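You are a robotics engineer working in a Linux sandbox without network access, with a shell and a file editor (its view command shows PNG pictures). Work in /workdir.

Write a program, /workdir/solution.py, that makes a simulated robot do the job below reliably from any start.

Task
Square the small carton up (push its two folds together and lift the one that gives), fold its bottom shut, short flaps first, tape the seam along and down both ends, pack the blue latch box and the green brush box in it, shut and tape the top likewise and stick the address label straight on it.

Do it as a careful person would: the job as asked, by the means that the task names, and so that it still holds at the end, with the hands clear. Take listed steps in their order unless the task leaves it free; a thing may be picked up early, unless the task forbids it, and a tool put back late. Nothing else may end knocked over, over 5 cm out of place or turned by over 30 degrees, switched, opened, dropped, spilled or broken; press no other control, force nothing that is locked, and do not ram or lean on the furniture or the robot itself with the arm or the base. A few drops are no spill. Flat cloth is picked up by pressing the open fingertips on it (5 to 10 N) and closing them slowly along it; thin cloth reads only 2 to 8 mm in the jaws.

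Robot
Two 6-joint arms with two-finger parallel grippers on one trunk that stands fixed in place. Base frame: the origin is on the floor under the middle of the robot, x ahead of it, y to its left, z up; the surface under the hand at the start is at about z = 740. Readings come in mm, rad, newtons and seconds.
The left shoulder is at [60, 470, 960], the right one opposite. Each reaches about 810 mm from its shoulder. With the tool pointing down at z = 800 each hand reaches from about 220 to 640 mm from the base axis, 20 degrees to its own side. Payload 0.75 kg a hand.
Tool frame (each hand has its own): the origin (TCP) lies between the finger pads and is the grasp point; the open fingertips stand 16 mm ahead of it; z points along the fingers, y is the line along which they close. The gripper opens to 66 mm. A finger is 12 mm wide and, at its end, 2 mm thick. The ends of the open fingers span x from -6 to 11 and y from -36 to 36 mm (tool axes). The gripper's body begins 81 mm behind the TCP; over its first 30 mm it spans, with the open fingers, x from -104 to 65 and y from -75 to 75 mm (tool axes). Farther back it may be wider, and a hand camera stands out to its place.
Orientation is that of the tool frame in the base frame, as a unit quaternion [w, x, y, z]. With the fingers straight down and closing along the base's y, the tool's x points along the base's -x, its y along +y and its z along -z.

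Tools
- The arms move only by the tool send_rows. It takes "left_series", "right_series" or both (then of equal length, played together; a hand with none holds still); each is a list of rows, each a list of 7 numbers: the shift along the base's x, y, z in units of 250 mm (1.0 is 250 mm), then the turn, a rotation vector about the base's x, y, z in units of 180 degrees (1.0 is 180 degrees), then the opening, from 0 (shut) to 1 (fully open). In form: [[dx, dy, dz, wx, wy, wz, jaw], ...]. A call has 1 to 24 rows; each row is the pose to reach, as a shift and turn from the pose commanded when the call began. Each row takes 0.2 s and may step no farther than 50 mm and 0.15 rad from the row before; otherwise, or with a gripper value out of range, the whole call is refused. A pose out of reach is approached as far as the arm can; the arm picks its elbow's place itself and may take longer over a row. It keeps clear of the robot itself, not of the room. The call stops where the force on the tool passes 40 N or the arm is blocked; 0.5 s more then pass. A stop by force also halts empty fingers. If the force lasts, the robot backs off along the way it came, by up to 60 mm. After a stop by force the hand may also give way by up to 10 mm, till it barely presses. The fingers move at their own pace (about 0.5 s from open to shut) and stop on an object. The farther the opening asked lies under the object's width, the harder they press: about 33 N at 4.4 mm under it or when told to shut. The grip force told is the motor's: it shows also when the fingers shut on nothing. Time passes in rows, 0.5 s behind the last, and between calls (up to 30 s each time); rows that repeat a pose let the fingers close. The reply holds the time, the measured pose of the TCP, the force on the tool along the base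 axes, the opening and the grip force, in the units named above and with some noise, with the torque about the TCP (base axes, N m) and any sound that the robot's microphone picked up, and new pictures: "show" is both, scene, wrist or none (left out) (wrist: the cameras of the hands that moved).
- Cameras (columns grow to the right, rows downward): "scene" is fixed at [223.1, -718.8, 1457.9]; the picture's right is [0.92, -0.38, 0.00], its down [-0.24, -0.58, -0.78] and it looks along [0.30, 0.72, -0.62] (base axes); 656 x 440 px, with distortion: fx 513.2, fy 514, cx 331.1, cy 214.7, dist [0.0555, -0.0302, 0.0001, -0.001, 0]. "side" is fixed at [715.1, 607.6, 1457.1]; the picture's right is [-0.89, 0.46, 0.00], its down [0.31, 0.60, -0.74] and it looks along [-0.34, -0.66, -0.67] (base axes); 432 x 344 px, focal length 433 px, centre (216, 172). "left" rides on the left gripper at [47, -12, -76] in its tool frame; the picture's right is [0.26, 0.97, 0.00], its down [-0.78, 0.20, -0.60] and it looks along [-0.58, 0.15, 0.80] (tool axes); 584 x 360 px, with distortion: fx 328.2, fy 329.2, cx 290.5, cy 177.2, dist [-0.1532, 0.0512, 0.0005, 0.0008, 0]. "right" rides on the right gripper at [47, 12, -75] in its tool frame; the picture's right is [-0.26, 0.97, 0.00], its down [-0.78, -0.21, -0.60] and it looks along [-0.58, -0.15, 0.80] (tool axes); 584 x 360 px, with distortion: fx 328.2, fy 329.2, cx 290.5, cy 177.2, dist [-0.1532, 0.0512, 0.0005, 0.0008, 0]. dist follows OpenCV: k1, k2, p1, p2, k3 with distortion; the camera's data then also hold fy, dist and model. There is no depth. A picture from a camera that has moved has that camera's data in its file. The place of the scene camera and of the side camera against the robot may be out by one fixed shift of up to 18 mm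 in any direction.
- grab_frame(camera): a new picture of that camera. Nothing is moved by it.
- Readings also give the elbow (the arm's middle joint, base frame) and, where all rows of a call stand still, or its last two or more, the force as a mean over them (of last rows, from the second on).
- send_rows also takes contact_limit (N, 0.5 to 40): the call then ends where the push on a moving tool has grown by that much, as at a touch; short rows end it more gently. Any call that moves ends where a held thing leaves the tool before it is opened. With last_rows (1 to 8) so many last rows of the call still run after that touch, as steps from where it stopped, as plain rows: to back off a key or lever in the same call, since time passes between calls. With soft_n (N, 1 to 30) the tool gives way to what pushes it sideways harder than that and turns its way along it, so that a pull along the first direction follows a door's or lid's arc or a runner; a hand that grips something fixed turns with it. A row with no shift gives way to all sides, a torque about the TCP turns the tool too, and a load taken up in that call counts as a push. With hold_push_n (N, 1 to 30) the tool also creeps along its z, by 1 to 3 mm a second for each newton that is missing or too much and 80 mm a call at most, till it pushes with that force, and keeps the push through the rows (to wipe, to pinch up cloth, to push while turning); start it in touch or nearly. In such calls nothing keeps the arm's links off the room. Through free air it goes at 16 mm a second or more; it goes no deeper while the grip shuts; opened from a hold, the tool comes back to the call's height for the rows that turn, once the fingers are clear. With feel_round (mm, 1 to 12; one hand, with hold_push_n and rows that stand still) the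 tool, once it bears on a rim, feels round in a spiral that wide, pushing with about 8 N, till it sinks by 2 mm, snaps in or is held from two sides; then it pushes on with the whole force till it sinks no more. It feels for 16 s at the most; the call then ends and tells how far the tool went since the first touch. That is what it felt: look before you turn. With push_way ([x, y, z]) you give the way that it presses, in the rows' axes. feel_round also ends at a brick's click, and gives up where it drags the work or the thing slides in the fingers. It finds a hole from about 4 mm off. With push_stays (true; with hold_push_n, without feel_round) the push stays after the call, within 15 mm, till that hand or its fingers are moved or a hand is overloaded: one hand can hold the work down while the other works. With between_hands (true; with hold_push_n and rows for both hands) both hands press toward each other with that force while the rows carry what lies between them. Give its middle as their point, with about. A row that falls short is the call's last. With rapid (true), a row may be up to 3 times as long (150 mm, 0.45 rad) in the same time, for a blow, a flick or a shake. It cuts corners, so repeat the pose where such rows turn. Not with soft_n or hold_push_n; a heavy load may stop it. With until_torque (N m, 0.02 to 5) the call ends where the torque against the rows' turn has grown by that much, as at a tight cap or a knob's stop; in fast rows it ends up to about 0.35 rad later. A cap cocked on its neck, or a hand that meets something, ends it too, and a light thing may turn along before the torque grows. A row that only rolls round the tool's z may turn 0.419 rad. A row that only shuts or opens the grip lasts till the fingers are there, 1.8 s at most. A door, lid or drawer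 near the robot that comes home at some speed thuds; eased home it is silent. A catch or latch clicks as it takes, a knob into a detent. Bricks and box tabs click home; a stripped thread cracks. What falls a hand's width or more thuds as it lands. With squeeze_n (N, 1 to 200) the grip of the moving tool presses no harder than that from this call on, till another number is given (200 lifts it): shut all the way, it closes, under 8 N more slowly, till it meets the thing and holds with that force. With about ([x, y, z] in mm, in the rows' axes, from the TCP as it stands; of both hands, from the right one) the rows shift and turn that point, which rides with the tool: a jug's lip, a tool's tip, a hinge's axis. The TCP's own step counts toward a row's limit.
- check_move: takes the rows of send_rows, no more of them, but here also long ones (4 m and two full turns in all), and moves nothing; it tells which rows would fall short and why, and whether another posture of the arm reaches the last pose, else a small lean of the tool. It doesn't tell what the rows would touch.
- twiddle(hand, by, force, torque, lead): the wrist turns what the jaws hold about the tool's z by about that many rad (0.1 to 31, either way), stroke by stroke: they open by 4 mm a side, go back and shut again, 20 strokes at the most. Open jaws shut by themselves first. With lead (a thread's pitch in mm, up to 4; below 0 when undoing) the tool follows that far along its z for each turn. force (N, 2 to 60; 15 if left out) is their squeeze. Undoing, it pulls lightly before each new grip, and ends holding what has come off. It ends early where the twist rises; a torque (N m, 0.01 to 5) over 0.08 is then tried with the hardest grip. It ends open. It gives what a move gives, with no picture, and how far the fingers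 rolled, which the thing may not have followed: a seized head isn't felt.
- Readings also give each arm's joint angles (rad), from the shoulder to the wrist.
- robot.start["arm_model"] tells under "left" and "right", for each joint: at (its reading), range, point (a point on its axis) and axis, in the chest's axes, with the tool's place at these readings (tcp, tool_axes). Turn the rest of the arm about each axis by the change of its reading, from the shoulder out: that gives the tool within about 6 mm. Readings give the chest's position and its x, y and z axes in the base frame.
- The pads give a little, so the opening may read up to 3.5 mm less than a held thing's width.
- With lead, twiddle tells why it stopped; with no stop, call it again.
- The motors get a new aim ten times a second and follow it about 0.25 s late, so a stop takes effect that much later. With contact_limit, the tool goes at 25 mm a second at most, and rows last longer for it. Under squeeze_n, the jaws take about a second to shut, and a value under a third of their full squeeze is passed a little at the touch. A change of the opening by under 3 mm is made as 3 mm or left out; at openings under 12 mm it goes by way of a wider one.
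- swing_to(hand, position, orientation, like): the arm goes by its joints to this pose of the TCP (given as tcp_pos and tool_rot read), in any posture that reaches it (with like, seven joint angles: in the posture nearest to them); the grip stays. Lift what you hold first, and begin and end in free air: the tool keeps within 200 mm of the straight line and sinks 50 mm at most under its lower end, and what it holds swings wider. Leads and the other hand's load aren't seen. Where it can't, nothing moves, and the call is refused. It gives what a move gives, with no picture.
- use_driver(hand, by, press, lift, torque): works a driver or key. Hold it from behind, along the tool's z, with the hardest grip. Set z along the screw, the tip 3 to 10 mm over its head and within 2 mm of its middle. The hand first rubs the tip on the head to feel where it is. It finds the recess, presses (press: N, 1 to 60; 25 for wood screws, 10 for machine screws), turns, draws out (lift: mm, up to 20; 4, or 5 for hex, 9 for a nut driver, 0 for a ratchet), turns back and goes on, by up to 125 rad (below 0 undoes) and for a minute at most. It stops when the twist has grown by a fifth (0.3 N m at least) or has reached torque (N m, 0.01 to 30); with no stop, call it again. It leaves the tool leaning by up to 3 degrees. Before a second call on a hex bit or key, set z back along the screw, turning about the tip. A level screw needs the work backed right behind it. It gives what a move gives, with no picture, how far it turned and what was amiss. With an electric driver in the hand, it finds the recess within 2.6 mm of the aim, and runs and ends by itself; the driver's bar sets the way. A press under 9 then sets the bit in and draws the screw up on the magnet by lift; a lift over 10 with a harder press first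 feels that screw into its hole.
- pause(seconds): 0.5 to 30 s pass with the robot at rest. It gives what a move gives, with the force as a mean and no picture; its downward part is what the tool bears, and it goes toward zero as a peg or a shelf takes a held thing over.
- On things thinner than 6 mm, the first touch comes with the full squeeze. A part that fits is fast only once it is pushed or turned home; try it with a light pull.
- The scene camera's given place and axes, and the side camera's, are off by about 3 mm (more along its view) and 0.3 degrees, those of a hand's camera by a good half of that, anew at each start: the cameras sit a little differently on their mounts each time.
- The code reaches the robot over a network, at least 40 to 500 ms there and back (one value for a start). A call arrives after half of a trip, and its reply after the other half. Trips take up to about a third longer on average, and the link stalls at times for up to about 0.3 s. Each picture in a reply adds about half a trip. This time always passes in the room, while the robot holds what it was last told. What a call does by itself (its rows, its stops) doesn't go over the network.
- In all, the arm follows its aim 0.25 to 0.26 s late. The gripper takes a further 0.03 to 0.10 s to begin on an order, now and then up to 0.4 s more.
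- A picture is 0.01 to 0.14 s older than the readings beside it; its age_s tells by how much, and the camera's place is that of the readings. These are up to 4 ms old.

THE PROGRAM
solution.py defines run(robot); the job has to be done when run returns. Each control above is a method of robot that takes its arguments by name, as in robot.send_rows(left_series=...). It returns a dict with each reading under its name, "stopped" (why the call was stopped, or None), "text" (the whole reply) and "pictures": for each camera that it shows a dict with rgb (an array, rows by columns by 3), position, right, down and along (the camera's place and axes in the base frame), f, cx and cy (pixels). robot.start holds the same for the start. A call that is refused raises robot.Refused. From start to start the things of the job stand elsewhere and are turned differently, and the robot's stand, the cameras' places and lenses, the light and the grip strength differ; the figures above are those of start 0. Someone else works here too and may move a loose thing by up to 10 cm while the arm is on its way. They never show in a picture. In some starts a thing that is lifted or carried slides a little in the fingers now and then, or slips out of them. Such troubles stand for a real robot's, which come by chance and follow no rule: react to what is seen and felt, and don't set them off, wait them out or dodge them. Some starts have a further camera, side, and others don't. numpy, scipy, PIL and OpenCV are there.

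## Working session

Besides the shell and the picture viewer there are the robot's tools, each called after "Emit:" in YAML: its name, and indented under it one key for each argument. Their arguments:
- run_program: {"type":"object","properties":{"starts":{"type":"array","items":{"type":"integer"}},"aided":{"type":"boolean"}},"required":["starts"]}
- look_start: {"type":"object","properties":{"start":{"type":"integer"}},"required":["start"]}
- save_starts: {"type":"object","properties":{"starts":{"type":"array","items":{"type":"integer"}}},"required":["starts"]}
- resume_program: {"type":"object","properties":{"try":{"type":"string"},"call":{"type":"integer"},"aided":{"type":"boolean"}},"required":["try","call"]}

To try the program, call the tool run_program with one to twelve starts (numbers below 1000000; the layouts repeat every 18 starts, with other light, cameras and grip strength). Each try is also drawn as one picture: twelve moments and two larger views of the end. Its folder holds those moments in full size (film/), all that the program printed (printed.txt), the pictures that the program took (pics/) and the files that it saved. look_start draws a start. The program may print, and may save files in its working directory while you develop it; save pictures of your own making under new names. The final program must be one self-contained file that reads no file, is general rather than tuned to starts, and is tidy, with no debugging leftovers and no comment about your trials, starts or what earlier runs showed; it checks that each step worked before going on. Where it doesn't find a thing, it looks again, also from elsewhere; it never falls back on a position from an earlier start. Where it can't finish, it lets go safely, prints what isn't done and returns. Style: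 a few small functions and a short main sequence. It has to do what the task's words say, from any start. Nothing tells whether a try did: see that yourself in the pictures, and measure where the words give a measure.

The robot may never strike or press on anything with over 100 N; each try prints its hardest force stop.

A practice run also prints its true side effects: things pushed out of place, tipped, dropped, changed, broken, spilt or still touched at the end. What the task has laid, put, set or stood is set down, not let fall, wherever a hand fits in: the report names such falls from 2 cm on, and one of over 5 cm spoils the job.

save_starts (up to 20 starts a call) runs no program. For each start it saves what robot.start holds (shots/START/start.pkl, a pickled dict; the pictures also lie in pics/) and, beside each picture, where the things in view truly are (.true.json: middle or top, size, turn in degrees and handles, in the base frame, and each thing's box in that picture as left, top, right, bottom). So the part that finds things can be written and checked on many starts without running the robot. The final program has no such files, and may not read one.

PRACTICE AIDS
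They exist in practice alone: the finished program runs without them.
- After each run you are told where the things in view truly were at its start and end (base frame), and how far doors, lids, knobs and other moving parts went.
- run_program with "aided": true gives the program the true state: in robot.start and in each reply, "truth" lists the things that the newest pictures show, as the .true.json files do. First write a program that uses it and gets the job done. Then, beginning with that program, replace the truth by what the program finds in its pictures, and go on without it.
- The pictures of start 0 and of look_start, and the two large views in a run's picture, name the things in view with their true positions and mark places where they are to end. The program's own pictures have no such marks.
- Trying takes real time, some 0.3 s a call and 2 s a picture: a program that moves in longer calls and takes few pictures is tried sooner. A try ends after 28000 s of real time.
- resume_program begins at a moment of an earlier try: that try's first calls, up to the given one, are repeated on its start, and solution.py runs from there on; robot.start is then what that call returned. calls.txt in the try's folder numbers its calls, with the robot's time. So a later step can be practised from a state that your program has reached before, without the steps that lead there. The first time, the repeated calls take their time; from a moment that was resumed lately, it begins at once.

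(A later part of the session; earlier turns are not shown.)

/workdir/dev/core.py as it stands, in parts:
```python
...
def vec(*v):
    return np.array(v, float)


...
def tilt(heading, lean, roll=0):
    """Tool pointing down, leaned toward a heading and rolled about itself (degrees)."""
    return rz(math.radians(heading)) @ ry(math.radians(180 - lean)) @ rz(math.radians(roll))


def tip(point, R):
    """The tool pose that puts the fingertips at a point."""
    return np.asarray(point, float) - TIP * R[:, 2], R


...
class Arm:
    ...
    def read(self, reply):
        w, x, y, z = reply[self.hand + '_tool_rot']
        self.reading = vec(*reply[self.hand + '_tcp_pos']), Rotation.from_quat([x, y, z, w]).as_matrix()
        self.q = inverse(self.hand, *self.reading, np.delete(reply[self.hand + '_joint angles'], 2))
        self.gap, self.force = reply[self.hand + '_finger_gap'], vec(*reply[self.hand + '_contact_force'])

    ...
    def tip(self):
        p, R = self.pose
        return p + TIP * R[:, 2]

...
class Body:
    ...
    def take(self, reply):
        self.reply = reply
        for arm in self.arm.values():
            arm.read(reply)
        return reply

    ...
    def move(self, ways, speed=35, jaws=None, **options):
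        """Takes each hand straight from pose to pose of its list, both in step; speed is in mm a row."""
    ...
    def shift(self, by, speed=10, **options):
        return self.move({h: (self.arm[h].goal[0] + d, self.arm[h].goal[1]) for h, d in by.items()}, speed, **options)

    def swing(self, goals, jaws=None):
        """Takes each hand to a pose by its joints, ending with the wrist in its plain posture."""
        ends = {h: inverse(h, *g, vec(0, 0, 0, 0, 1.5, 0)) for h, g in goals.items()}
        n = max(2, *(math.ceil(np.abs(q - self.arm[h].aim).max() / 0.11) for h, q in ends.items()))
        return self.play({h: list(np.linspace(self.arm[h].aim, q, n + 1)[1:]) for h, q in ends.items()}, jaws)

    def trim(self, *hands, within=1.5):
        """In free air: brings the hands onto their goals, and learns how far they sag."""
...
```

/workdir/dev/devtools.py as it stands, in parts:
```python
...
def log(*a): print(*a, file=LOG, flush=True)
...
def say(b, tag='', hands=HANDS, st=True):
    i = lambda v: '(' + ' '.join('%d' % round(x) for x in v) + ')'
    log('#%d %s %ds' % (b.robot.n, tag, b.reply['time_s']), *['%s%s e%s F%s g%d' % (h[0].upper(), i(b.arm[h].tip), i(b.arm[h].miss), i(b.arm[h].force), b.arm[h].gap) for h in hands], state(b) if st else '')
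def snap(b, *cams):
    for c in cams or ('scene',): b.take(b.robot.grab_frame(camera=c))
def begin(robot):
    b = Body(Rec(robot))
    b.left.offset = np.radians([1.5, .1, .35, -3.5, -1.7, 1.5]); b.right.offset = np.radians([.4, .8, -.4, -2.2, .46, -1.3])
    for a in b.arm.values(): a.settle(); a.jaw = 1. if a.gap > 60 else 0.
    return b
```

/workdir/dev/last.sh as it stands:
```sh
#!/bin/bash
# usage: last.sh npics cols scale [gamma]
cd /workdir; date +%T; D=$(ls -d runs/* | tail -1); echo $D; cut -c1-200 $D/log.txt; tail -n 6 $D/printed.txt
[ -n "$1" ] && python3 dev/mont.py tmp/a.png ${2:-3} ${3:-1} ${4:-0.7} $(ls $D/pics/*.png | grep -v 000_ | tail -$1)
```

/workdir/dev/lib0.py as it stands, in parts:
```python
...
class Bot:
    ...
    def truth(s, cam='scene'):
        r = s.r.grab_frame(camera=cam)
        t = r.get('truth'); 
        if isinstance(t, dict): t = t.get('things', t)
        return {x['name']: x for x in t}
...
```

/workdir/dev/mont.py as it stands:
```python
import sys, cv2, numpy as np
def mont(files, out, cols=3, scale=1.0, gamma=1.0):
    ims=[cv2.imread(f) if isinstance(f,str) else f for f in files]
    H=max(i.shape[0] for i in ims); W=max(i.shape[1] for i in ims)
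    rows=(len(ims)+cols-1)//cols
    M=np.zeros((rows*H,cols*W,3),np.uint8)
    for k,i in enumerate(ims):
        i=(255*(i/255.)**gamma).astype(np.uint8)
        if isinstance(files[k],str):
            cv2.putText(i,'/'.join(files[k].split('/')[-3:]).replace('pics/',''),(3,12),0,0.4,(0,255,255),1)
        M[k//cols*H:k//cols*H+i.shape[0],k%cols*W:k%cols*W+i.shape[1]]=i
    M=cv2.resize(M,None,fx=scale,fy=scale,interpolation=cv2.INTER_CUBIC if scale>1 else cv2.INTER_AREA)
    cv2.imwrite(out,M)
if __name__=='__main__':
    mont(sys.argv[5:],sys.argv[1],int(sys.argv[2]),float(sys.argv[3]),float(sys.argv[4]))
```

```bash
/workdir/dev/last.sh 3 3 1
```

```text
19:23:26
runs/010_start13
#1 swing 5s L(438 77 847) e(-2 2 -3) F(0 1 0) g0 R(442 -331 851) e(-3 -1 1) F(-1 1 -1) g66 w2 b[0 ? 0 0] t[0 ? 0 0] C(445 -55 742) y-90 t0
#2 above 7s L(441 73 757) e(-4 3 -3) F(2 -2 0) g0 R(439 -331 763) e(-5 -1 3) F(-4 -1 1) g66 w2 b[0 ? 0 0] t[0 ? 0 0] C(445 -55 742) y-90 t0
#5 trim 11s L(445 70 759) e(0 0 -1) F(2 0 -1) g0 R(445 -331 760) e(0 -1 0) F(2 0 0) g66 w2 b[0 ? 0 0] t[0 ? 0 0] C(445 -55 742) y-90 t0
[ 0.1  0.1 -1.4 -1.   0.5  0.9] [ 0.4  0.2  0.2 -1.1 -1.6  1.3]
#6 down 14s L(445 69 739) e(0 -1 4) F(-3 2 2) g0 R(443 -331 737) e(-1 -1 0) F(-1 -1 0) g66 w2 b[0 ? 0 0] t[0 ? 0 0] C(445 -55 742) y-90 t0
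#7 in 16s L(449 57 739) e(4 4 1) F(-4 7 2) g0 R(443 -320 738) e(-2 -6 -2) F(-1 -5 0) g66 w2 b[0 ? 0 0] t[0 ? 0 0] C(446 -53 742) y-90 t0
    arm.read(reply)
    ~~~~~~~~^^^^^^^
  File "solution.py", line 110, in read
    w, x, y, z = reply[self.hand + '_tool_rot']
                 ~~~~~^^^^^^^^^^^^^^^^^^^^^^^^^
KeyError: 'left_tool_rot'
```

```bash
cd /workdir && cat dev/core.py && cat dev/devtools.py && cat dev/e1.py && cat dev/last.sh && ls runs
```

```text
import math
import cv2
import numpy as np
from scipy.ndimage import map_coordinates
from scipy.optimize import least_squares
from scipy.spatial.transform import Rotation

X, Y, Z = np.eye(3)
HANDS = ('left', 'right')
SIDE = {'left': -1, 'right': 1}
SHOULDER = {'left': np.array([60., 470., 960.]), 'right': np.array([60., -470., 960.])}
UPPER, CRANK, FORE, HAND, TIP = 300., 60., 300., 199.7, 16.
LOW = np.array([-3.05, -1.81, 0.04, -3.05, -1.83, -3.05])
HIGH = np.array([3.05, 1.22, 3.10, 3.05, 2.19, 3.05])
LAG = np.radians([0.15, 0.85, 0.4, 0.15, 0.15, 0.2])
TABLE = 740.


def vec(*v):
    return np.array(v, float)


def unit(v):
    return np.asarray(v, float) / np.linalg.norm(v)


def turn(w):
    return Rotation.from_rotvec(w).as_matrix()


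def rot(axis, degrees):
    return turn(unit(axis) * math.radians(degrees))


def rotvec(R):
    return Rotation.from_matrix(R).as_rotvec()


def frame(z, y):
    """Axes with z along z and y as near to y as can be."""
    z = unit(z)
    y = unit(y - z * np.dot(y, z))
    return np.column_stack([np.cross(y, z), y, z])


def ry(a):
    c, s = math.cos(a), math.sin(a)
    return np.array([[c, 0, s], [0, 1, 0], [-s, 0, c]])


def rz(a):
    c, s = math.cos(a), math.sin(a)
    return np.array([[c, -s, 0], [s, c, 0], [0, 0, 1]])


def tilt(heading, lean, roll=0):
    """Tool pointing down, leaned toward a heading and rolled about itself (degrees)."""
    return rz(math.radians(heading)) @ ry(math.radians(180 - lean)) @ rz(math.radians(roll))


def tip(point, R):
    """The tool pose that puts the fingertips at a point."""
    return np.asarray(point, float) - TIP * R[:, 2], R


def forward(hand, q):
    s = SIDE[hand]
    waist = rz(s * q[0])
    fore = waist @ ry(q[1] + q[2])
    R = fore @ rz(s * q[3]) @ ry(q[4]) @ rz(s * q[5])
    return SHOULDER[hand] + waist @ ry(q[1]) @ vec(CRANK, 0, UPPER) + FORE * fore[:, 2] + HAND * R[:, 2], R


def inverse(hand, p, R, near):
    """Joint angles for a tool pose, in the posture nearest to near; beyond reach the arm is stretched."""
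    s = SIDE[hand]
    w = p - HAND * R[:, 2] - SHOULDER[hand]
    upper, crank = math.hypot(UPPER, CRANK), math.atan2(CRANK, UPPER)
    d = min(np.linalg.norm(w), upper + FORE - 1)
    bend = math.acos((d * d - upper ** 2 - FORE ** 2) / (2 * upper * FORE))
    lift = math.atan2(math.hypot(w[0], w[1]), w[2]) - math.atan2(FORE * math.sin(bend), upper + FORE * math.cos(bend))
    q = [s * math.atan2(w[1], w[0]), lift - crank, bend + crank]
    M = (rz(s * q[0]) @ ry(q[1] + q[2])).T @ R
    options = []
    for k in (1, -1):
        wrist = vec(s * math.atan2(k * M[1, 2], k * M[0, 2]), k * math.acos(np.clip(M[2, 2], -1, 1)),
                    s * math.atan2(k * M[2, 1], -k * M[2, 0]))
        wrist += 2 * math.pi * np.round((near[3:] - wrist) / (2 * math.pi))
        options.append(np.r_[q, wrist])
    return min(options, key=lambda o: np.abs(o - near).sum())


def blend(a, b, t):
    return a[0] + t * (b[0] - a[0]), turn(t * rotvec(b[1] @ a[1].T)) @ a[1]


def steps(a, b, mm, rad):
    return max(1, math.ceil(np.linalg.norm(b[0] - a[0]) / mm - 1e-6), math.ceil(np.linalg.norm(rotvec(b[1] @ a[1].T)) / rad - 1e-6))


class Arm:
    """One arm: where it truly is, where it was told to be, and what lies between the two."""

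    def __init__(self, hand, reply):
        self.hand, self.offset, self.jaw = hand, np.zeros(6), 1.
        self.read(reply)
        self.settle()

    def read(self, reply):
        w, x, y, z = reply[self.hand + '_tool_rot']
        self.reading = vec(*reply[self.hand + '_tcp_pos']), Rotation.from_quat([x, y, z, w]).as_matrix()
        self.q = inverse(self.hand, *self.reading, np.delete(reply[self.hand + '_joint angles'], 2))
        self.gap, self.force = reply[self.hand + '_finger_gap'], vec(*reply[self.hand + '_contact_force'])

    def settle(self):
        self.told, self.aim, self.sag = self.reading, self.q + self.offset, np.zeros(6)

    @property
    def pose(self):
        return forward(self.hand, self.q + self.offset)

    @property
    def goal(self):
        return forward(self.hand, self.aim)

    @property
    def tip(self):
        p, R = self.pose
        return p + TIP * R[:, 2]

    @property
    def miss(self):
        return self.pose[0] - self.goal[0]

    def commands(self, joints):
        """Poses to command for a run of true joint angles, leading each joint by its friction."""
        poses, play, held = [], np.zeros(6), self.aim.copy()
        for q in joints:
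            play = np.clip(play + (q - held) / math.radians(0.15), -1, 1)
            held = q
            poses.append(forward(self.hand, q - self.offset + self.sag + LAG * play))
        return poses + [poses[-1], forward(self.hand, held - self.offset + self.sag)]


class Body:
    """Both arms, moved by true poses."""

    def __init__(self, robot):
        self.robot, self.reply = robot, robot.start
        self.arm = {h: Arm(h, robot.start) for h in HANDS}
        self.left, self.right = self.arm['left'], self.arm['right']

    def take(self, reply):
        self.reply = reply
        for arm in self.arm.values():
            arm.read(reply)
        return reply

    def play(self, joints, jaws=None, **options):
        """Runs the arms through lists of joint angles, one a row. False if the robot stopped them."""
        poses = {h: [self.arm[h].told] + self.arm[h].commands(q) for h, q in joints.items()}
        rows = {h: [] for h in poses}
        for i in range(1, len(next(iter(poses.values())))):
            n = max(steps(p[i - 1], p[i], 48, 0.145) for p in poses.values())
            for h, p in poses.items():
                rows[h] += [blend(p[i - 1], p[i], k / n) for k in range(1, n + 1)]
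        for h, jaw in (jaws or {}).items():
            self.arm[h].jaw = jaw
        count = len(next(iter(rows.values())))
        for chunk in np.array_split(np.arange(count), math.ceil(count / 24)):
            series = {}
            for h in rows:
                p0, R0 = self.arm[h].told
                series[h + '_series'] = [np.r_[(p - p0) / 250, rotvec(R @ R0.T) / math.pi, self.arm[h].jaw].tolist()
                                         for p, R in (rows[h][i] for i in chunk)]
            stopped = self.take(self.robot.send_rows(**series, **options))['stopped']
            for h in rows:
                if stopped:
                    self.arm[h].settle()
                else:
                    self.arm[h].told = rows[h][chunk[-1]]
            if stopped:
                return False
        for h, q in joints.items():
            self.arm[h].aim = q[-1]
        return True

    def move(self, ways, speed=35, jaws=None, **options):
        """Takes each hand straight from pose to pose of its list, both in step; speed is in mm a row."""
        ways = {h: [self.arm[h].goal] + (w if isinstance(w, list) else [w]) for h, w in ways.items()}
        joints = {h: [self.arm[h].aim] for h in ways}
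        for i in range(1, len(next(iter(ways.values())))):
            n = max(steps(w[i - 1], w[i], speed, min(0.12, speed / 120)) for w in ways.values())
            for h, w in ways.items():
                for k in range(1, n + 1):
                    joints[h].append(inverse(h, *blend(w[i - 1], w[i], k / n), joints[h][-1]))
        return self.play({h: q[1:] for h, q in joints.items()}, jaws, **options)

    def shift(self, by, speed=10, **options):
        return self.move({h: (self.arm[h].goal[0] + d, self.arm[h].goal[1]) for h, d in by.items()}, speed, **options)

    def swing(self, goals, jaws=None):
        """Takes each hand to a pose by its joints, ending with the wrist in its plain posture."""
        ends = {h: inverse(h, *g, vec(0, 0, 0, 0, 1.5, 0)) for h, g in goals.items()}
        n = max(2, *(math.ceil(np.abs(q - self.arm[h].aim).max() / 0.11) for h, q in ends.items()))
        return self.play({h: list(np.linspace(self.arm[h].aim, q, n + 1)[1:]) for h, q in ends.items()}, jaws)

    def trim(self, *hands, within=1.5):
        """In free air: brings the hands onto their goals, and learns how far they sag."""
        for _ in range(3):
            off = [h for h in hands if np.linalg.norm(self.arm[h].miss) > within]
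            if not off:
                return
            aims = {h: [self.arm[h].aim] for h in off}
            for arm in (self.arm[h] for h in off):
                arm.sag = arm.sag + 0.7 * (arm.aim - arm.q - arm.offset)
                arm.aim = arm.q + arm.offset
            self.play(aims)

    def grip(self, hand, jaw, **options):
        arm = self.arm[hand]
        arm.jaw = jaw
        self.take(self.robot.send_rows(**{hand + '_series': [[0] * 6 + [jaw]] * 3}, **options))
        return arm.gap
import pickle
np.set_printoptions(precision=1, suppress=True, linewidth=200)
LOG = open('log.txt', 'w')
def log(*a): print(*a, file=LOG, flush=True)
class Rec:
    def __init__(s, robot):
        s._r = robot; s.start = robot.start; s.Refused = robot.Refused; s.f = open('calls.pkl', 'wb'); s.n = 0; s.body = None; s.truth = {}
        pickle.dump(('start', {}, s.strip(robot.start), None), s.f)
    def strip(s, r): return {k: (v if k != 'pictures' else {c: {a: b for a, b in p.items() if a != 'rgb'} for c, p in v.items()}) for k, v in r.items()}
    def __getattr__(s, n):
        def f(**k):
            r = getattr(s._r, n)(**k); s.n += 1
            pickle.dump((n, k, s.strip(r), None), s.f); s.f.flush()
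            s.truth.update({t['name']: t for t in r.get('truth', [])})
            if r.get('stopped'): log('  #%d STOP' % s.n, r['stopped'][:110])
            for l in r['text'].split('\n'):
                if 'sound' in l or 'heard' in l or 'microphone' in l: log('  #%d' % s.n, l[:100])
            return r
        return f
def state(b):
    T = {t['name']: t for t in b.reply.get('truth', [])}
    f = lambda n: ('%d' % T['small carton ' + n]['now']) if 'small carton ' + n in T else '?'
    w = f('left wall') if f('left wall') != '?' else f('right wall')
    s = 'w%s' % w + ''.join(' %s[%s]' % (e[0], ' '.join(f('%s %s flap' % (k, e)) for k in ('left', 'right', 'front', 'back'))) for e in ('bottom', 'top'))
    c = T.get('small carton')
    if c: s += ' C(%d %d %d) y%d t%d' % (*c['centre'], c['yaw'], c['tilt'])
    return s
def say(b, tag='', hands=HANDS, st=True):
    i = lambda v: '(' + ' '.join('%d' % round(x) for x in v) + ')'
    log('#%d %s %ds' % (b.robot.n, tag, b.reply['time_s']), *['%s%s e%s F%s g%d' % (h[0].upper(), i(b.arm[h].tip), i(b.arm[h].miss), i(b.arm[h].force), b.arm[h].gap) for h in hands], state(b) if st else '')
def snap(b, *cams):
    for c in cams or ('scene',): b.take(b.robot.grab_frame(camera=c))
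def begin(robot):
    b = Body(Rec(robot))
    b.left.offset = np.radians([1.5, .1, .35, -3.5, -1.7, 1.5]); b.right.offset = np.radians([.4, .8, -.4, -2.2, .46, -1.3])
    for a in b.arm.values(): a.settle(); a.jaw = 1. if a.gap > 60 else 0.
    return b
def run(robot):
    b = begin(robot)
    RL, RR = tilt(-90, 35, -90), tilt(90, 0)
    b.swing({'left': tip([440, 75, 850], RL), 'right': tip([445, -330, 850], RR)}, jaws={'left': 0}); say(b, 'swing')
    b.move({'left': tip([445, 70, 760], RL), 'right': tip([445, -330, 760], RR)}); say(b, 'above')
    b.trim('left', 'right'); say(b, 'trim'); log(np.degrees(b.left.sag), np.degrees(b.right.sag))
    b.shift({'left': -25 * Z, 'right': -23 * Z}, 5); say(b, 'down')
    b.shift({'left': -18 * Y + 3 * Z, 'right': 16 * Y + 3 * Z}, 5); say(b, 'in'); snap(b, 'left')
    b.shift({'right': 14 * Y}, 5); say(b, 'in')
    b.shift({'right': 12 * Z}, 5); say(b, 'up')
    for k in range(8):
        ok = b.shift({'left': -2 * Y, 'right': 5 * Y + 2 * Z}, 4); say(b, 'push')
        if not ok or b.robot.truth['small carton left wall']['now'] > 6: break
    snap(b, 'left', 'right')
#!/bin/bash
# usage: last.sh npics cols scale [gamma]
cd /workdir; date +%T; D=$(ls -d runs/* | tail -1); echo $D; cut -c1-200 $D/log.txt; tail -n 6 $D/printed.txt
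[ -n "$1" ] && python3 dev/mont.py tmp/a.png ${2:-3} ${3:-1} ${4:-0.7} $(ls $D/pics/*.png | grep -v 000_ | tail -$1)
002_start13
003_start13
004_start13
005_start13
006_start13
007_start13
008_start13
009_start13
009_start15
010_start13
```

```bash
cd /workdir && cat dev/vis.py && cat dev/mont.py && ls dev tmp shots/13 shots/13/pics && cat shots/13/pics/*scene*.true.json
```

```text
import json, numpy as np, cv2
def load(png):
    c=json.load(open(png[:-4]+'.json')); c={k:(np.array(v,float) if isinstance(v,list) else v) for k,v in c.items()}
    c['rgb']=cv2.imread(png)[:,:,::-1].copy(); return c
def proj(c,P):
    P=np.asarray(P,float); d=P-c['position']; z=d@c['along']; x=d@c['right']/z; y=d@c['down']/z
    k=c.get('dist',np.zeros(5)); r=x*x+y*y; g=1+k[0]*r+k[1]*r*r+k[4]*r**3
    u=x*g+2*k[2]*x*y+k[3]*(r+2*x*x); v=y*g+k[2]*(r+2*y*y)+2*k[3]*x*y
    return np.stack([c['f']*u+c['cx'],c.get('fy',c['f'])*v+c['cy']],-1)
def ray(c,uv):
    K=np.array([[c['f'],0,c['cx']],[0,c.get('fy',c['f']),c['cy']],[0,0,1]])
    n=cv2.undistortPointsIter(np.asarray(uv,float).reshape(-1,1,2),K,np.asarray(c.get('dist',np.zeros(5)),float),None,None,(3,30,1e-6)).reshape(-1,2)
    return n[:,:1]*c['right']+n[:,1:]*c['down']+c['along']
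def onz(c,uv,z):
    d=ray(c,uv); return c['position']+d*((z-c['position'][2])/d[:,2:])
def ortho(c,o,ex,ey,w,h,s=1):
    u,v=np.meshgrid(np.arange(w*s)/s,np.arange(h*s)/s)
    P=np.asarray(o,float)+u[...,None]*np.asarray(ex,float)+v[...,None]*np.asarray(ey,float)
    m=proj(c,P).astype(np.float32)
    return cv2.remap(c['rgb'][:,:,::-1],m[...,0],m[...,1],cv2.INTER_CUBIC)
import sys, cv2, numpy as np
def mont(files, out, cols=3, scale=1.0, gamma=1.0):
    ims=[cv2.imread(f) if isinstance(f,str) else f for f in files]
    H=max(i.shape[0] for i in ims); W=max(i.shape[1] for i in ims)
    rows=(len(ims)+cols-1)//cols
    M=np.zeros((rows*H,cols*W,3),np.uint8)
    for k,i in enumerate(ims):
        i=(255*(i/255.)**gamma).astype(np.uint8)
        if isinstance(files[k],str):
            cv2.putText(i,'/'.join(files[k].split('/')[-3:]).replace('pics/',''),(3,12),0,0.4,(0,255,255),1)
        M[k//cols*H:k//cols*H+i.shape[0],k%cols*W:k%cols*W+i.shape[1]]=i
    M=cv2.resize(M,None,fx=scale,fy=scale,interpolation=cv2.INTER_CUBIC if scale>1 else cv2.INTER_AREA)
    cv2.imwrite(out,M)
if __name__=='__main__':
    mont(sys.argv[5:],sys.argv[1],int(sys.argv[2]),float(sys.argv[3]),float(sys.argv[4]))
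dev:
calib_test.py
core.py
devtools.py
e1.py
kin.py
last.sh
lib0.py
mont.py
vis.py

shots/13:
pics
start.pkl

shots/13/pics:
000_left.json
000_left.png
000_left.true.json
000_right.json
000_right.png
000_right.true.json
000_scene.json
000_scene.png
000_scene.true.json
000_side.json
000_side.png
000_side.true.json

tmp:
a.png
b.png
c.png
log.txt
{"time_s": 0.0, "things": [{"name": "small carton", "centre": [445.0, -55.0, 742.0], "size": [220.0, 101.0, 4.0], "yaw": -90.0, "tilt": 0, "foot_top_z": [740.0, 743.0]}, {"name": "blue latch box", "centre": [562.0, 100.0, 760.0], "size": [50.0, 95.0, 40.0], "yaw": -76.0, "tilt": 0, "foot_top_z": [740.0, 780.0], "box": [308, 184, 341, 215]}, {"name": "small carton inside", "top": [400.0, -55.0, 818.0], "size": [208.0, 138.0], "yaw": -90.0}, {"name": "green brush box", "centre": [321.0, 248.0, 756.0], "size": [45.0, 85.0, 32.0], "yaw": -106.0, "tilt": 0, "foot_top_z": [740.0, 772.0], "box": [216, 188, 248, 211]}, {"name": "address label", "centre": [550.0, 220.0, 815.0], "size": [76.0, 114.0, 0.0], "yaw": -90.0, "tilt": 0, "foot_top_z": [814.0, 816.0], "box": [284, 148, 322, 173]}, {"name": "label feeder", "centre": [576.0, 220.0, 777.0], "size": [120.0, 118.0, 75.0], "yaw": -90.0, "tilt": 0, "foot_top_z": [740.0, 815.0], "box": [283, 141, 334, 192]}, {"name": "small carton back bottom flap", "centre": [356.0, -205.0, 751.0], "handles": [[326.0, -241.0, 751.0]], "moves": "turns", "axis": [0.0, -1.0, 0.0], "pivot": [394.0, -205.0, 751.0], "now": 0.0, "shut_open": [90.0, 0.0], "box": [291, 270, 353, 343]}, {"name": "small carton front bottom flap", "centre": [356.0, -55.0, 742.0], "handles": [[326.0, -19.0, 742.0]], "moves": "turns", "axis": [0.0, 1.0, 0.0], "pivot": [394.0, -55.0, 742.0], "now": 0.0, "shut_open": [90.0, 0.0], "box":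 [290, 269, 310, 302]}, {"name": "small carton left bottom flap", "centre": [360.0, -20.0, 748.0], "handles": [[330.0, -44.0, 749.0]], "moves": "turns", "axis": [0.0, -1.0, 0.03], "pivot": [398.0, -20.0, 748.0], "now": 0.0, "shut_open": [90.0, 0.0], "box": [280, 234, 311, 278]}, {"name": "small carton left wall", "centre": [445.0, -20.0, 748.0], "moves": "turns", "axis": [-1.0, 0.0, 0.0], "pivot": [445.0, -95.0, 749.0], "now": 2.0, "shut_open": [90.0, 0.0], "box": [286, 221, 340, 269]}, {"name": "small carton back wall", "centre": [445.0, -205.0, 751.0], "moves": "turns", "axis": [-1.0, 0.0, 0.0], "pivot": [445.0, -315.0, 749.0], "now": 178.0, "shut_open": [90.0, 0.0], "box": [310, 253, 386, 330]}, {"name": "small carton left top flap", "centre": [530.0, -20.0, 748.0], "handles": [[560.0, -20.0, 748.0]], "moves": "turns", "axis": [0.0, 1.0, -0.03], "pivot": [492.0, -20.0, 748.0], "now": 0.0, "shut_open": [90.0, 0.0], "box": [313, 210, 361, 253]}, {"name": "small carton back top flap", "centre": [534.0, -205.0, 751.0], "handles": [[564.0, -205.0, 751.0]], "moves": "turns", "axis": [0.0, 1.0, 0.0], "pivot": [496.0, -205.0, 751.0], "now": 0.0, "shut_open": [90.0, 0.0], "box": [342, 242, 408, 310]}, {"name": "small carton front top flap", "centre": [534.0, -55.0, 742.0], "handles": [[564.0, -55.0, 742.0]], "moves": "turns", "axis": [0.0, -1.0, 0.0], "pivot": [496.0, -55.0, 742.0], "now": 0.0, "shut_open": [90.0, 0.0], "box": [335, 210, 362, 254]}]}
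```

```bash
cd /workdir && python3 - <<'E'
s=open('dev/devtools.py').read()
s=s.replace("b.take(b.robot.grab_frame(camera=c))","b.robot.grab_frame(camera=c)")
open('dev/devtools.py','w').write(s)
E
cat dev/core.py dev/devtools.py dev/e1.py > solution.py; cat runs/010_start13/log.txt
```

```text
#1 swing 5s L(438 77 847) e(-2 2 -3) F(0 1 0) g0 R(442 -331 851) e(-3 -1 1) F(-1 1 -1) g66 w2 b[0 ? 0 0] t[0 ? 0 0] C(445 -55 742) y-90 t0
#2 above 7s L(441 73 757) e(-4 3 -3) F(2 -2 0) g0 R(439 -331 763) e(-5 -1 3) F(-4 -1 1) g66 w2 b[0 ? 0 0] t[0 ? 0 0] C(445 -55 742) y-90 t0
#5 trim 11s L(445 70 759) e(0 0 -1) F(2 0 -1) g0 R(445 -331 760) e(0 -1 0) F(2 0 0) g66 w2 b[0 ? 0 0] t[0 ? 0 0] C(445 -55 742) y-90 t0
[ 0.1  0.1 -1.4 -1.   0.5  0.9] [ 0.4  0.2  0.2 -1.1 -1.6  1.3]
#6 down 14s L(445 69 739) e(0 -1 4) F(-3 2 2) g0 R(443 -331 737) e(-1 -1 0) F(-1 -1 0) g66 w2 b[0 ? 0 0] t[0 ? 0 0] C(445 -55 742) y-90 t0
#7 in 16s L(449 57 739) e(4 4 1) F(-4 7 2) g0 R(443 -320 738) e(-2 -6 -2) F(-1 -5 0) g66 w2 b[0 ? 0 0] t[0 ? 0 0] C(446 -53 742) y-90 t0
```

Emit:
run_program:
  starts: [13]
  aided: true

```text
start 13: the program ran to its end; ended at 29 s after 16 calls; force stops 1, the hardest at 40 N; side effects: spares carton is still touched; picture: runs/011_start13/film.png
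truly, at the start (base frame, mm): small carton middle [445.0, -55.0, 742.0], turned -90.0 degrees; blue latch box middle [562.0, 100.0, 760.0], turned -76.0 degrees; small carton inside top [400.0, -55.0, 818.0], turned -90.0 degrees; green brush box middle [321.0, 248.0, 756.0], turned -106.0 degrees; address label middle [550.0, 220.0, 815.0], turned -90.0 degrees; label feeder middle [576.0, 220.0, 777.0], turned -90.0 degrees; small carton back bottom flap middle [356.0, -205.0, 751.0], turned to 0.0 degrees (shut 90.0, open 0.0); small carton front bottom flap middle [356.0, -55.0, 742.0], turned to 0.0 degrees (shut 90.0, open 0.0); small carton left bottom flap middle [360.0, -20.0, 748.0], turned to 0.0 degrees (shut 90.0, open 0.0); small carton left wall middle [445.0, -20.0, 748.0], turned to 2.0 degrees (shut 90.0, open 0.0); small carton back wall middle [445.0, -205.0, 751.0], turned to 178.0 degrees (shut 90.0, open 0.0); small carton left top flap middle [530.0, -20.0, 748.0], turned to 0.0 degrees (shut 90.0, open 0.0); small carton back top flap middle [534.0, -205.0, 751.0], turned to 0.0 degrees (shut 90.0, open 0.0); small carton front top flap middle [534.0, -55.0, 742.0], turned to 0.0 degrees (shut 90.0, open 0.0)
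truly, at the end (base frame, mm): small carton middle [456.0, -49.0, 742.0], turned -89.0 degrees; blue latch box middle [562.0, 100.0, 760.0], turned -76.0 degrees; small carton inside top [411.0, -49.0, 819.0], turned -89.0 degrees; green brush box middle [321.0, 248.0, 756.0], turned -106.0 degrees; address label middle [550.0, 220.0, 815.0], turned -90.0 degrees; small carton right wall middle [457.0, -234.0, 744.0], turned to 2.0 degrees (shut 90.0, open 0.0); small carton left wall middle [455.0, -14.0, 749.0], turned to 2.0 degrees (shut 90.0, open 0.0); small carton right bottom flap middle [372.0, -235.0, 744.0], turned to -0.0 degrees (shut 90.0, open 0.0); small carton back wall middle [457.0, -199.0, 751.0], turned to 178.0 degrees (shut 90.0, open 0.0); small carton left top flap middle [540.0, -13.0, 749.0], turned to 0.0 degrees (shut 90.0, open 0.0); small carton left bottom flap middle [370.0, -14.0, 748.0], turned to 0.0 degrees (shut 90.0, open 0.0); small carton right top flap middle [542.0, -233.0, 744.0], turned to 0.1 degrees (shut 90.0, open 0.0); small carton back bottom flap middle [368.0, -199.0, 751.0], turned to 0.0 degrees (shut 90.0, open 0.0); small carton front top flap middle [544.0, -48.0, 742.0], turned to 0.3 degrees (shut 90.0, open 0.0); small carton back top flap middle [546.0, -198.0, 751.0], turned to 0.0 degrees (shut 90.0, open 0.0); small carton front bottom flap middle [367.0, -50.0, 742.0], turned to 0.0 degrees (shut 90.0, open 0.0)
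truly, parts that move: small carton back bottom flap turns from 90 (shut) to 0 (open) degrees: 0 at the start, 0 to 0 on the way, 0 at the end; small carton front bottom flap turns from 90 (shut) to 0 (open) degrees: 0 at the start, 0 to 0 on the way, 0 at the end; small carton left bottom flap turns from 90 (shut) to 0 (open) degrees: 0 at the start, 0 to 0 on the way, 0 at the end; small carton left wall turns from 90 (shut) to 0 (open) degrees: 2 at the start, 2 to 2 on the way, 2 at the end; small carton back wall turns from 90 (shut) to 0 (open) degrees: 178 at the start, 178 to 178 on the way, 178 at the end; small carton left top flap turns from 90 (shut) to 0 (open) degrees: 0 at the start, 0 to 0 on the way, 0 at the end; small carton back top flap turns from 90 (shut) to 0 (open) degrees: 0 at the start, 0 to 0 on the way, 0 at the end; small carton front top flap turns from 90 (shut) to 0 (open) degrees: 0 at the start, 0 to 0.3 on the way, 0.3 at the end
```

```bash
cd /workdir && dev/last.sh 3 3 1 0.7
```

```text
19:26:21
runs/011_start13
#1 swing 5s L(438 77 847) e(-2 2 -3) F(0 1 0) g0 R(442 -331 851) e(-3 -1 1) F(-1 1 -1) g66 w2 b[0 ? 0 0] t[0 ? 0 0] C(445 -55 742) y-90 t0
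#2 above 7s L(441 75 756) e(-4 5 -4) F(-3 2 1) g0 R(440 -331 763) e(-4 -2 3) F(0 0 1) g66 w2 b[0 ? 0 0] t[0 ? 0 0] C(445 -55 742) y-90 t0
#4 trim 10s L(445 70 760) e(0 0 0) F(-2 0 1) g0 R(445 -330 759) e(0 0 -1) F(0 -1 -2) g66 w2 b[0 ? 0 0] t[0 ? 0 0] C(445 -55 742) y-90 t0
[ 0.1  0.2 -1.3 -0.8  0.4  0.6] [ 0.6 -0.   0.5 -1.4 -2.2  1.6]
#5 down 12s L(446 69 740) e(1 -1 4) F(-2 2 2) g0 R(443 -329 737) e(-1 1 0) F(-2 0 0) g66 w2 b[0 ? 0 0] t[0 ? 0 0] C(445 -55 742) y-90 t0
#6 in 14s L(450 57 740) e(5 5 2) F(-5 8 4) g0 R(443 -319 739) e(-2 -4 -1) F(-2 -5 0) g66 w2 b[0 ? 0 0] t[0 ? 0 0] C(447 -53 742) y-90 t0
#8 in 17s L(453 60 740) e(8 8 2) F(-2 10 6) g0 R(446 -316 739) e(1 -15 -1) F(-1 -12 2) g66 w2 b[0 ? 0 0] t[0 ? 0 0] C(450 -50 742) y-91 t0
#9 up 19s L(453 60 740) e(8 8 2) F(-2 11 5) g0 R(443 -315 743) e(-2 -15 -9) F(2 -11 -2) g66 w2 b[0 ? 0 0] t[0 ? 0 0] C(449 -50 743) y-91 t1
#10 push 20s L(453 60 740) e(8 10 2) F(-7 14 9) g0 R(444 -315 744) e(-1 -20 -10) F(0 -15 -2) g66 w2 b[0 ? 0 0] t[0 ? 0 0] C(450 -50 743) y-91 t1
#11 push 22s L(453 60 739) e(8 12 1) F(-9 19 10) g0 R(445 -315 746) e(1 -24 -10) F(-1 -18 -1) g66 w2 b[0 ? 0 0] t[0 ? 0 0] C(450 -50 744) y-91 t1
#12 push 24s L(455 60 740) e(9 14 2) F(-9 21 10) g0 R(447 -314 749) e(2 -29 -9) F(2 -21 0) g66 w2 b[0 ? 0 0] t[0 ? 0 0] C(452 -49 745) y-91 t1
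#13 push 25s L(455 61 740) e(10 17 2) F(-11 24 10) g0 R(448 -314 751) e(4 -33 -9) F(0 -24 -1) g66 w2 b[0 ? 0 0] t[0 ? 0 0] C(453 -49 745) y-90 t2
  #14 STOP stopped in row 4 (left hand): the force on the tool passed its limit at 40 N (the readings are from after the 
#14 push 27s L(456 60 740) e(0 0 0) F(0 1 3) g0 R(450 -314 752) e(0 0 0) F(-1 -1 -1) g66 w2 b[0 ? 0 0] t[0 ? 0 0] C(455 -49 742) y-90 t0
```

View /workdir/tmp/a.png

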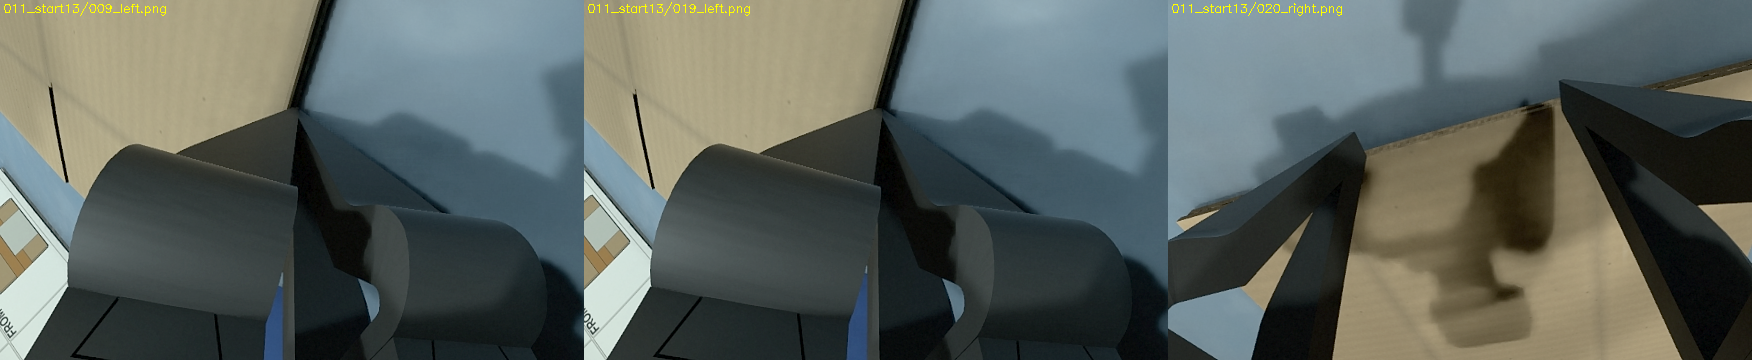

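View /workdir/runs/011_start13/film.png

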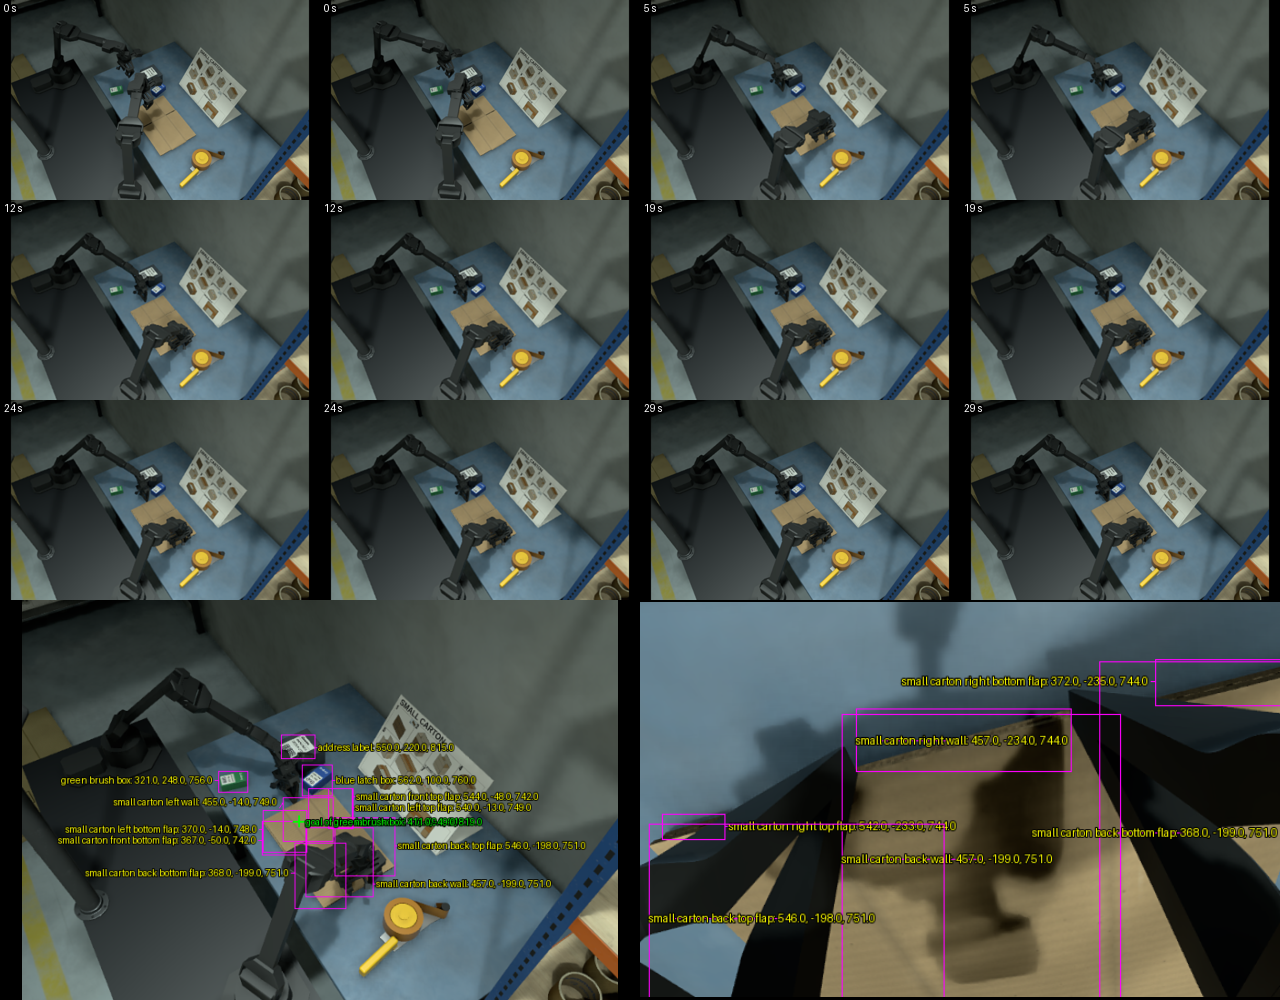

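```bash
cd /workdir && sed -i "s/f = lambda n: ('%d' %/f = lambda n: ('%.3g' %/" dev/devtools.py && cat > dev/e1.py <<'E'
def servo(b, h, target, axes=(0, 1, 2), n=4, tol=0.7):
    for _ in range(n):
        d = np.zeros(3); e = np.asarray(target, float) - b.arm[h].tip
        d[list(axes)] = e[list(axes)]
        if np.linalg.norm(d) < tol: break
        b.shift({h: d * 0.8}, 5)
def wall(b): return b.robot.truth['small carton left wall']['now']
def run(robot):
    b = begin(robot)
    RL, RR = tilt(-90, 35, -90), tilt(90, 35, 90)
    b.swing({'left': tip([440, 75, 850], RL), 'right': tip([445, -335, 850], RR)}, jaws={'left': 0, 'right': 0}); say(b, 'swing')
    b.move({'left': tip([445, 70, 760], RL), 'right': tip([445, -332, 760], RR)}); say(b, 'above')
    b.trim('left', 'right'); say(b, 'trim')
    b.shift({'left': -25 * Z, 'right': -30 * Z}, 5); say(b, 'down')
    z0 = b.right.tip[2]; log('z0', z0)
    b.shift({'left': -14 * Y + 2 * Z, 'right': 15 * Z}, 5)
    homeL, homeR = b.left.goal, b.right.goal
    for h in (8.5, 6.5, 10):
        c = vec(*b.robot.truth['small carton']['centre'])
        servo(b, 'right', [c[0], c[1] - 268, z0 + h]); say(b, 'at %.1f' % (b.right.tip[2] - z0))
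        b.shift({'right': 14 * Y}, 3); say(b, 'in %.1f' % (b.right.tip[2] - z0)); snap(b, 'right')
        b.shift({'right': 8 * Y, 'left': -3 * Y}, 4); say(b, 'in %.1f' % (b.right.tip[2] - z0))
        for k in range(5):
            ok = b.shift({'left': -2 * Y, 'right': 3 * Y + 3 * Z}, 4); say(b, 'push')
            if not ok or wall(b) > 6: break
        snap(b, 'right')
        if wall(b) > 6: return
        b.move({'left': homeL, 'right': homeR}, 8)
E
cat dev/core.py dev/devtools.py dev/e1.py > solution.py
```

```text
(no output)
```

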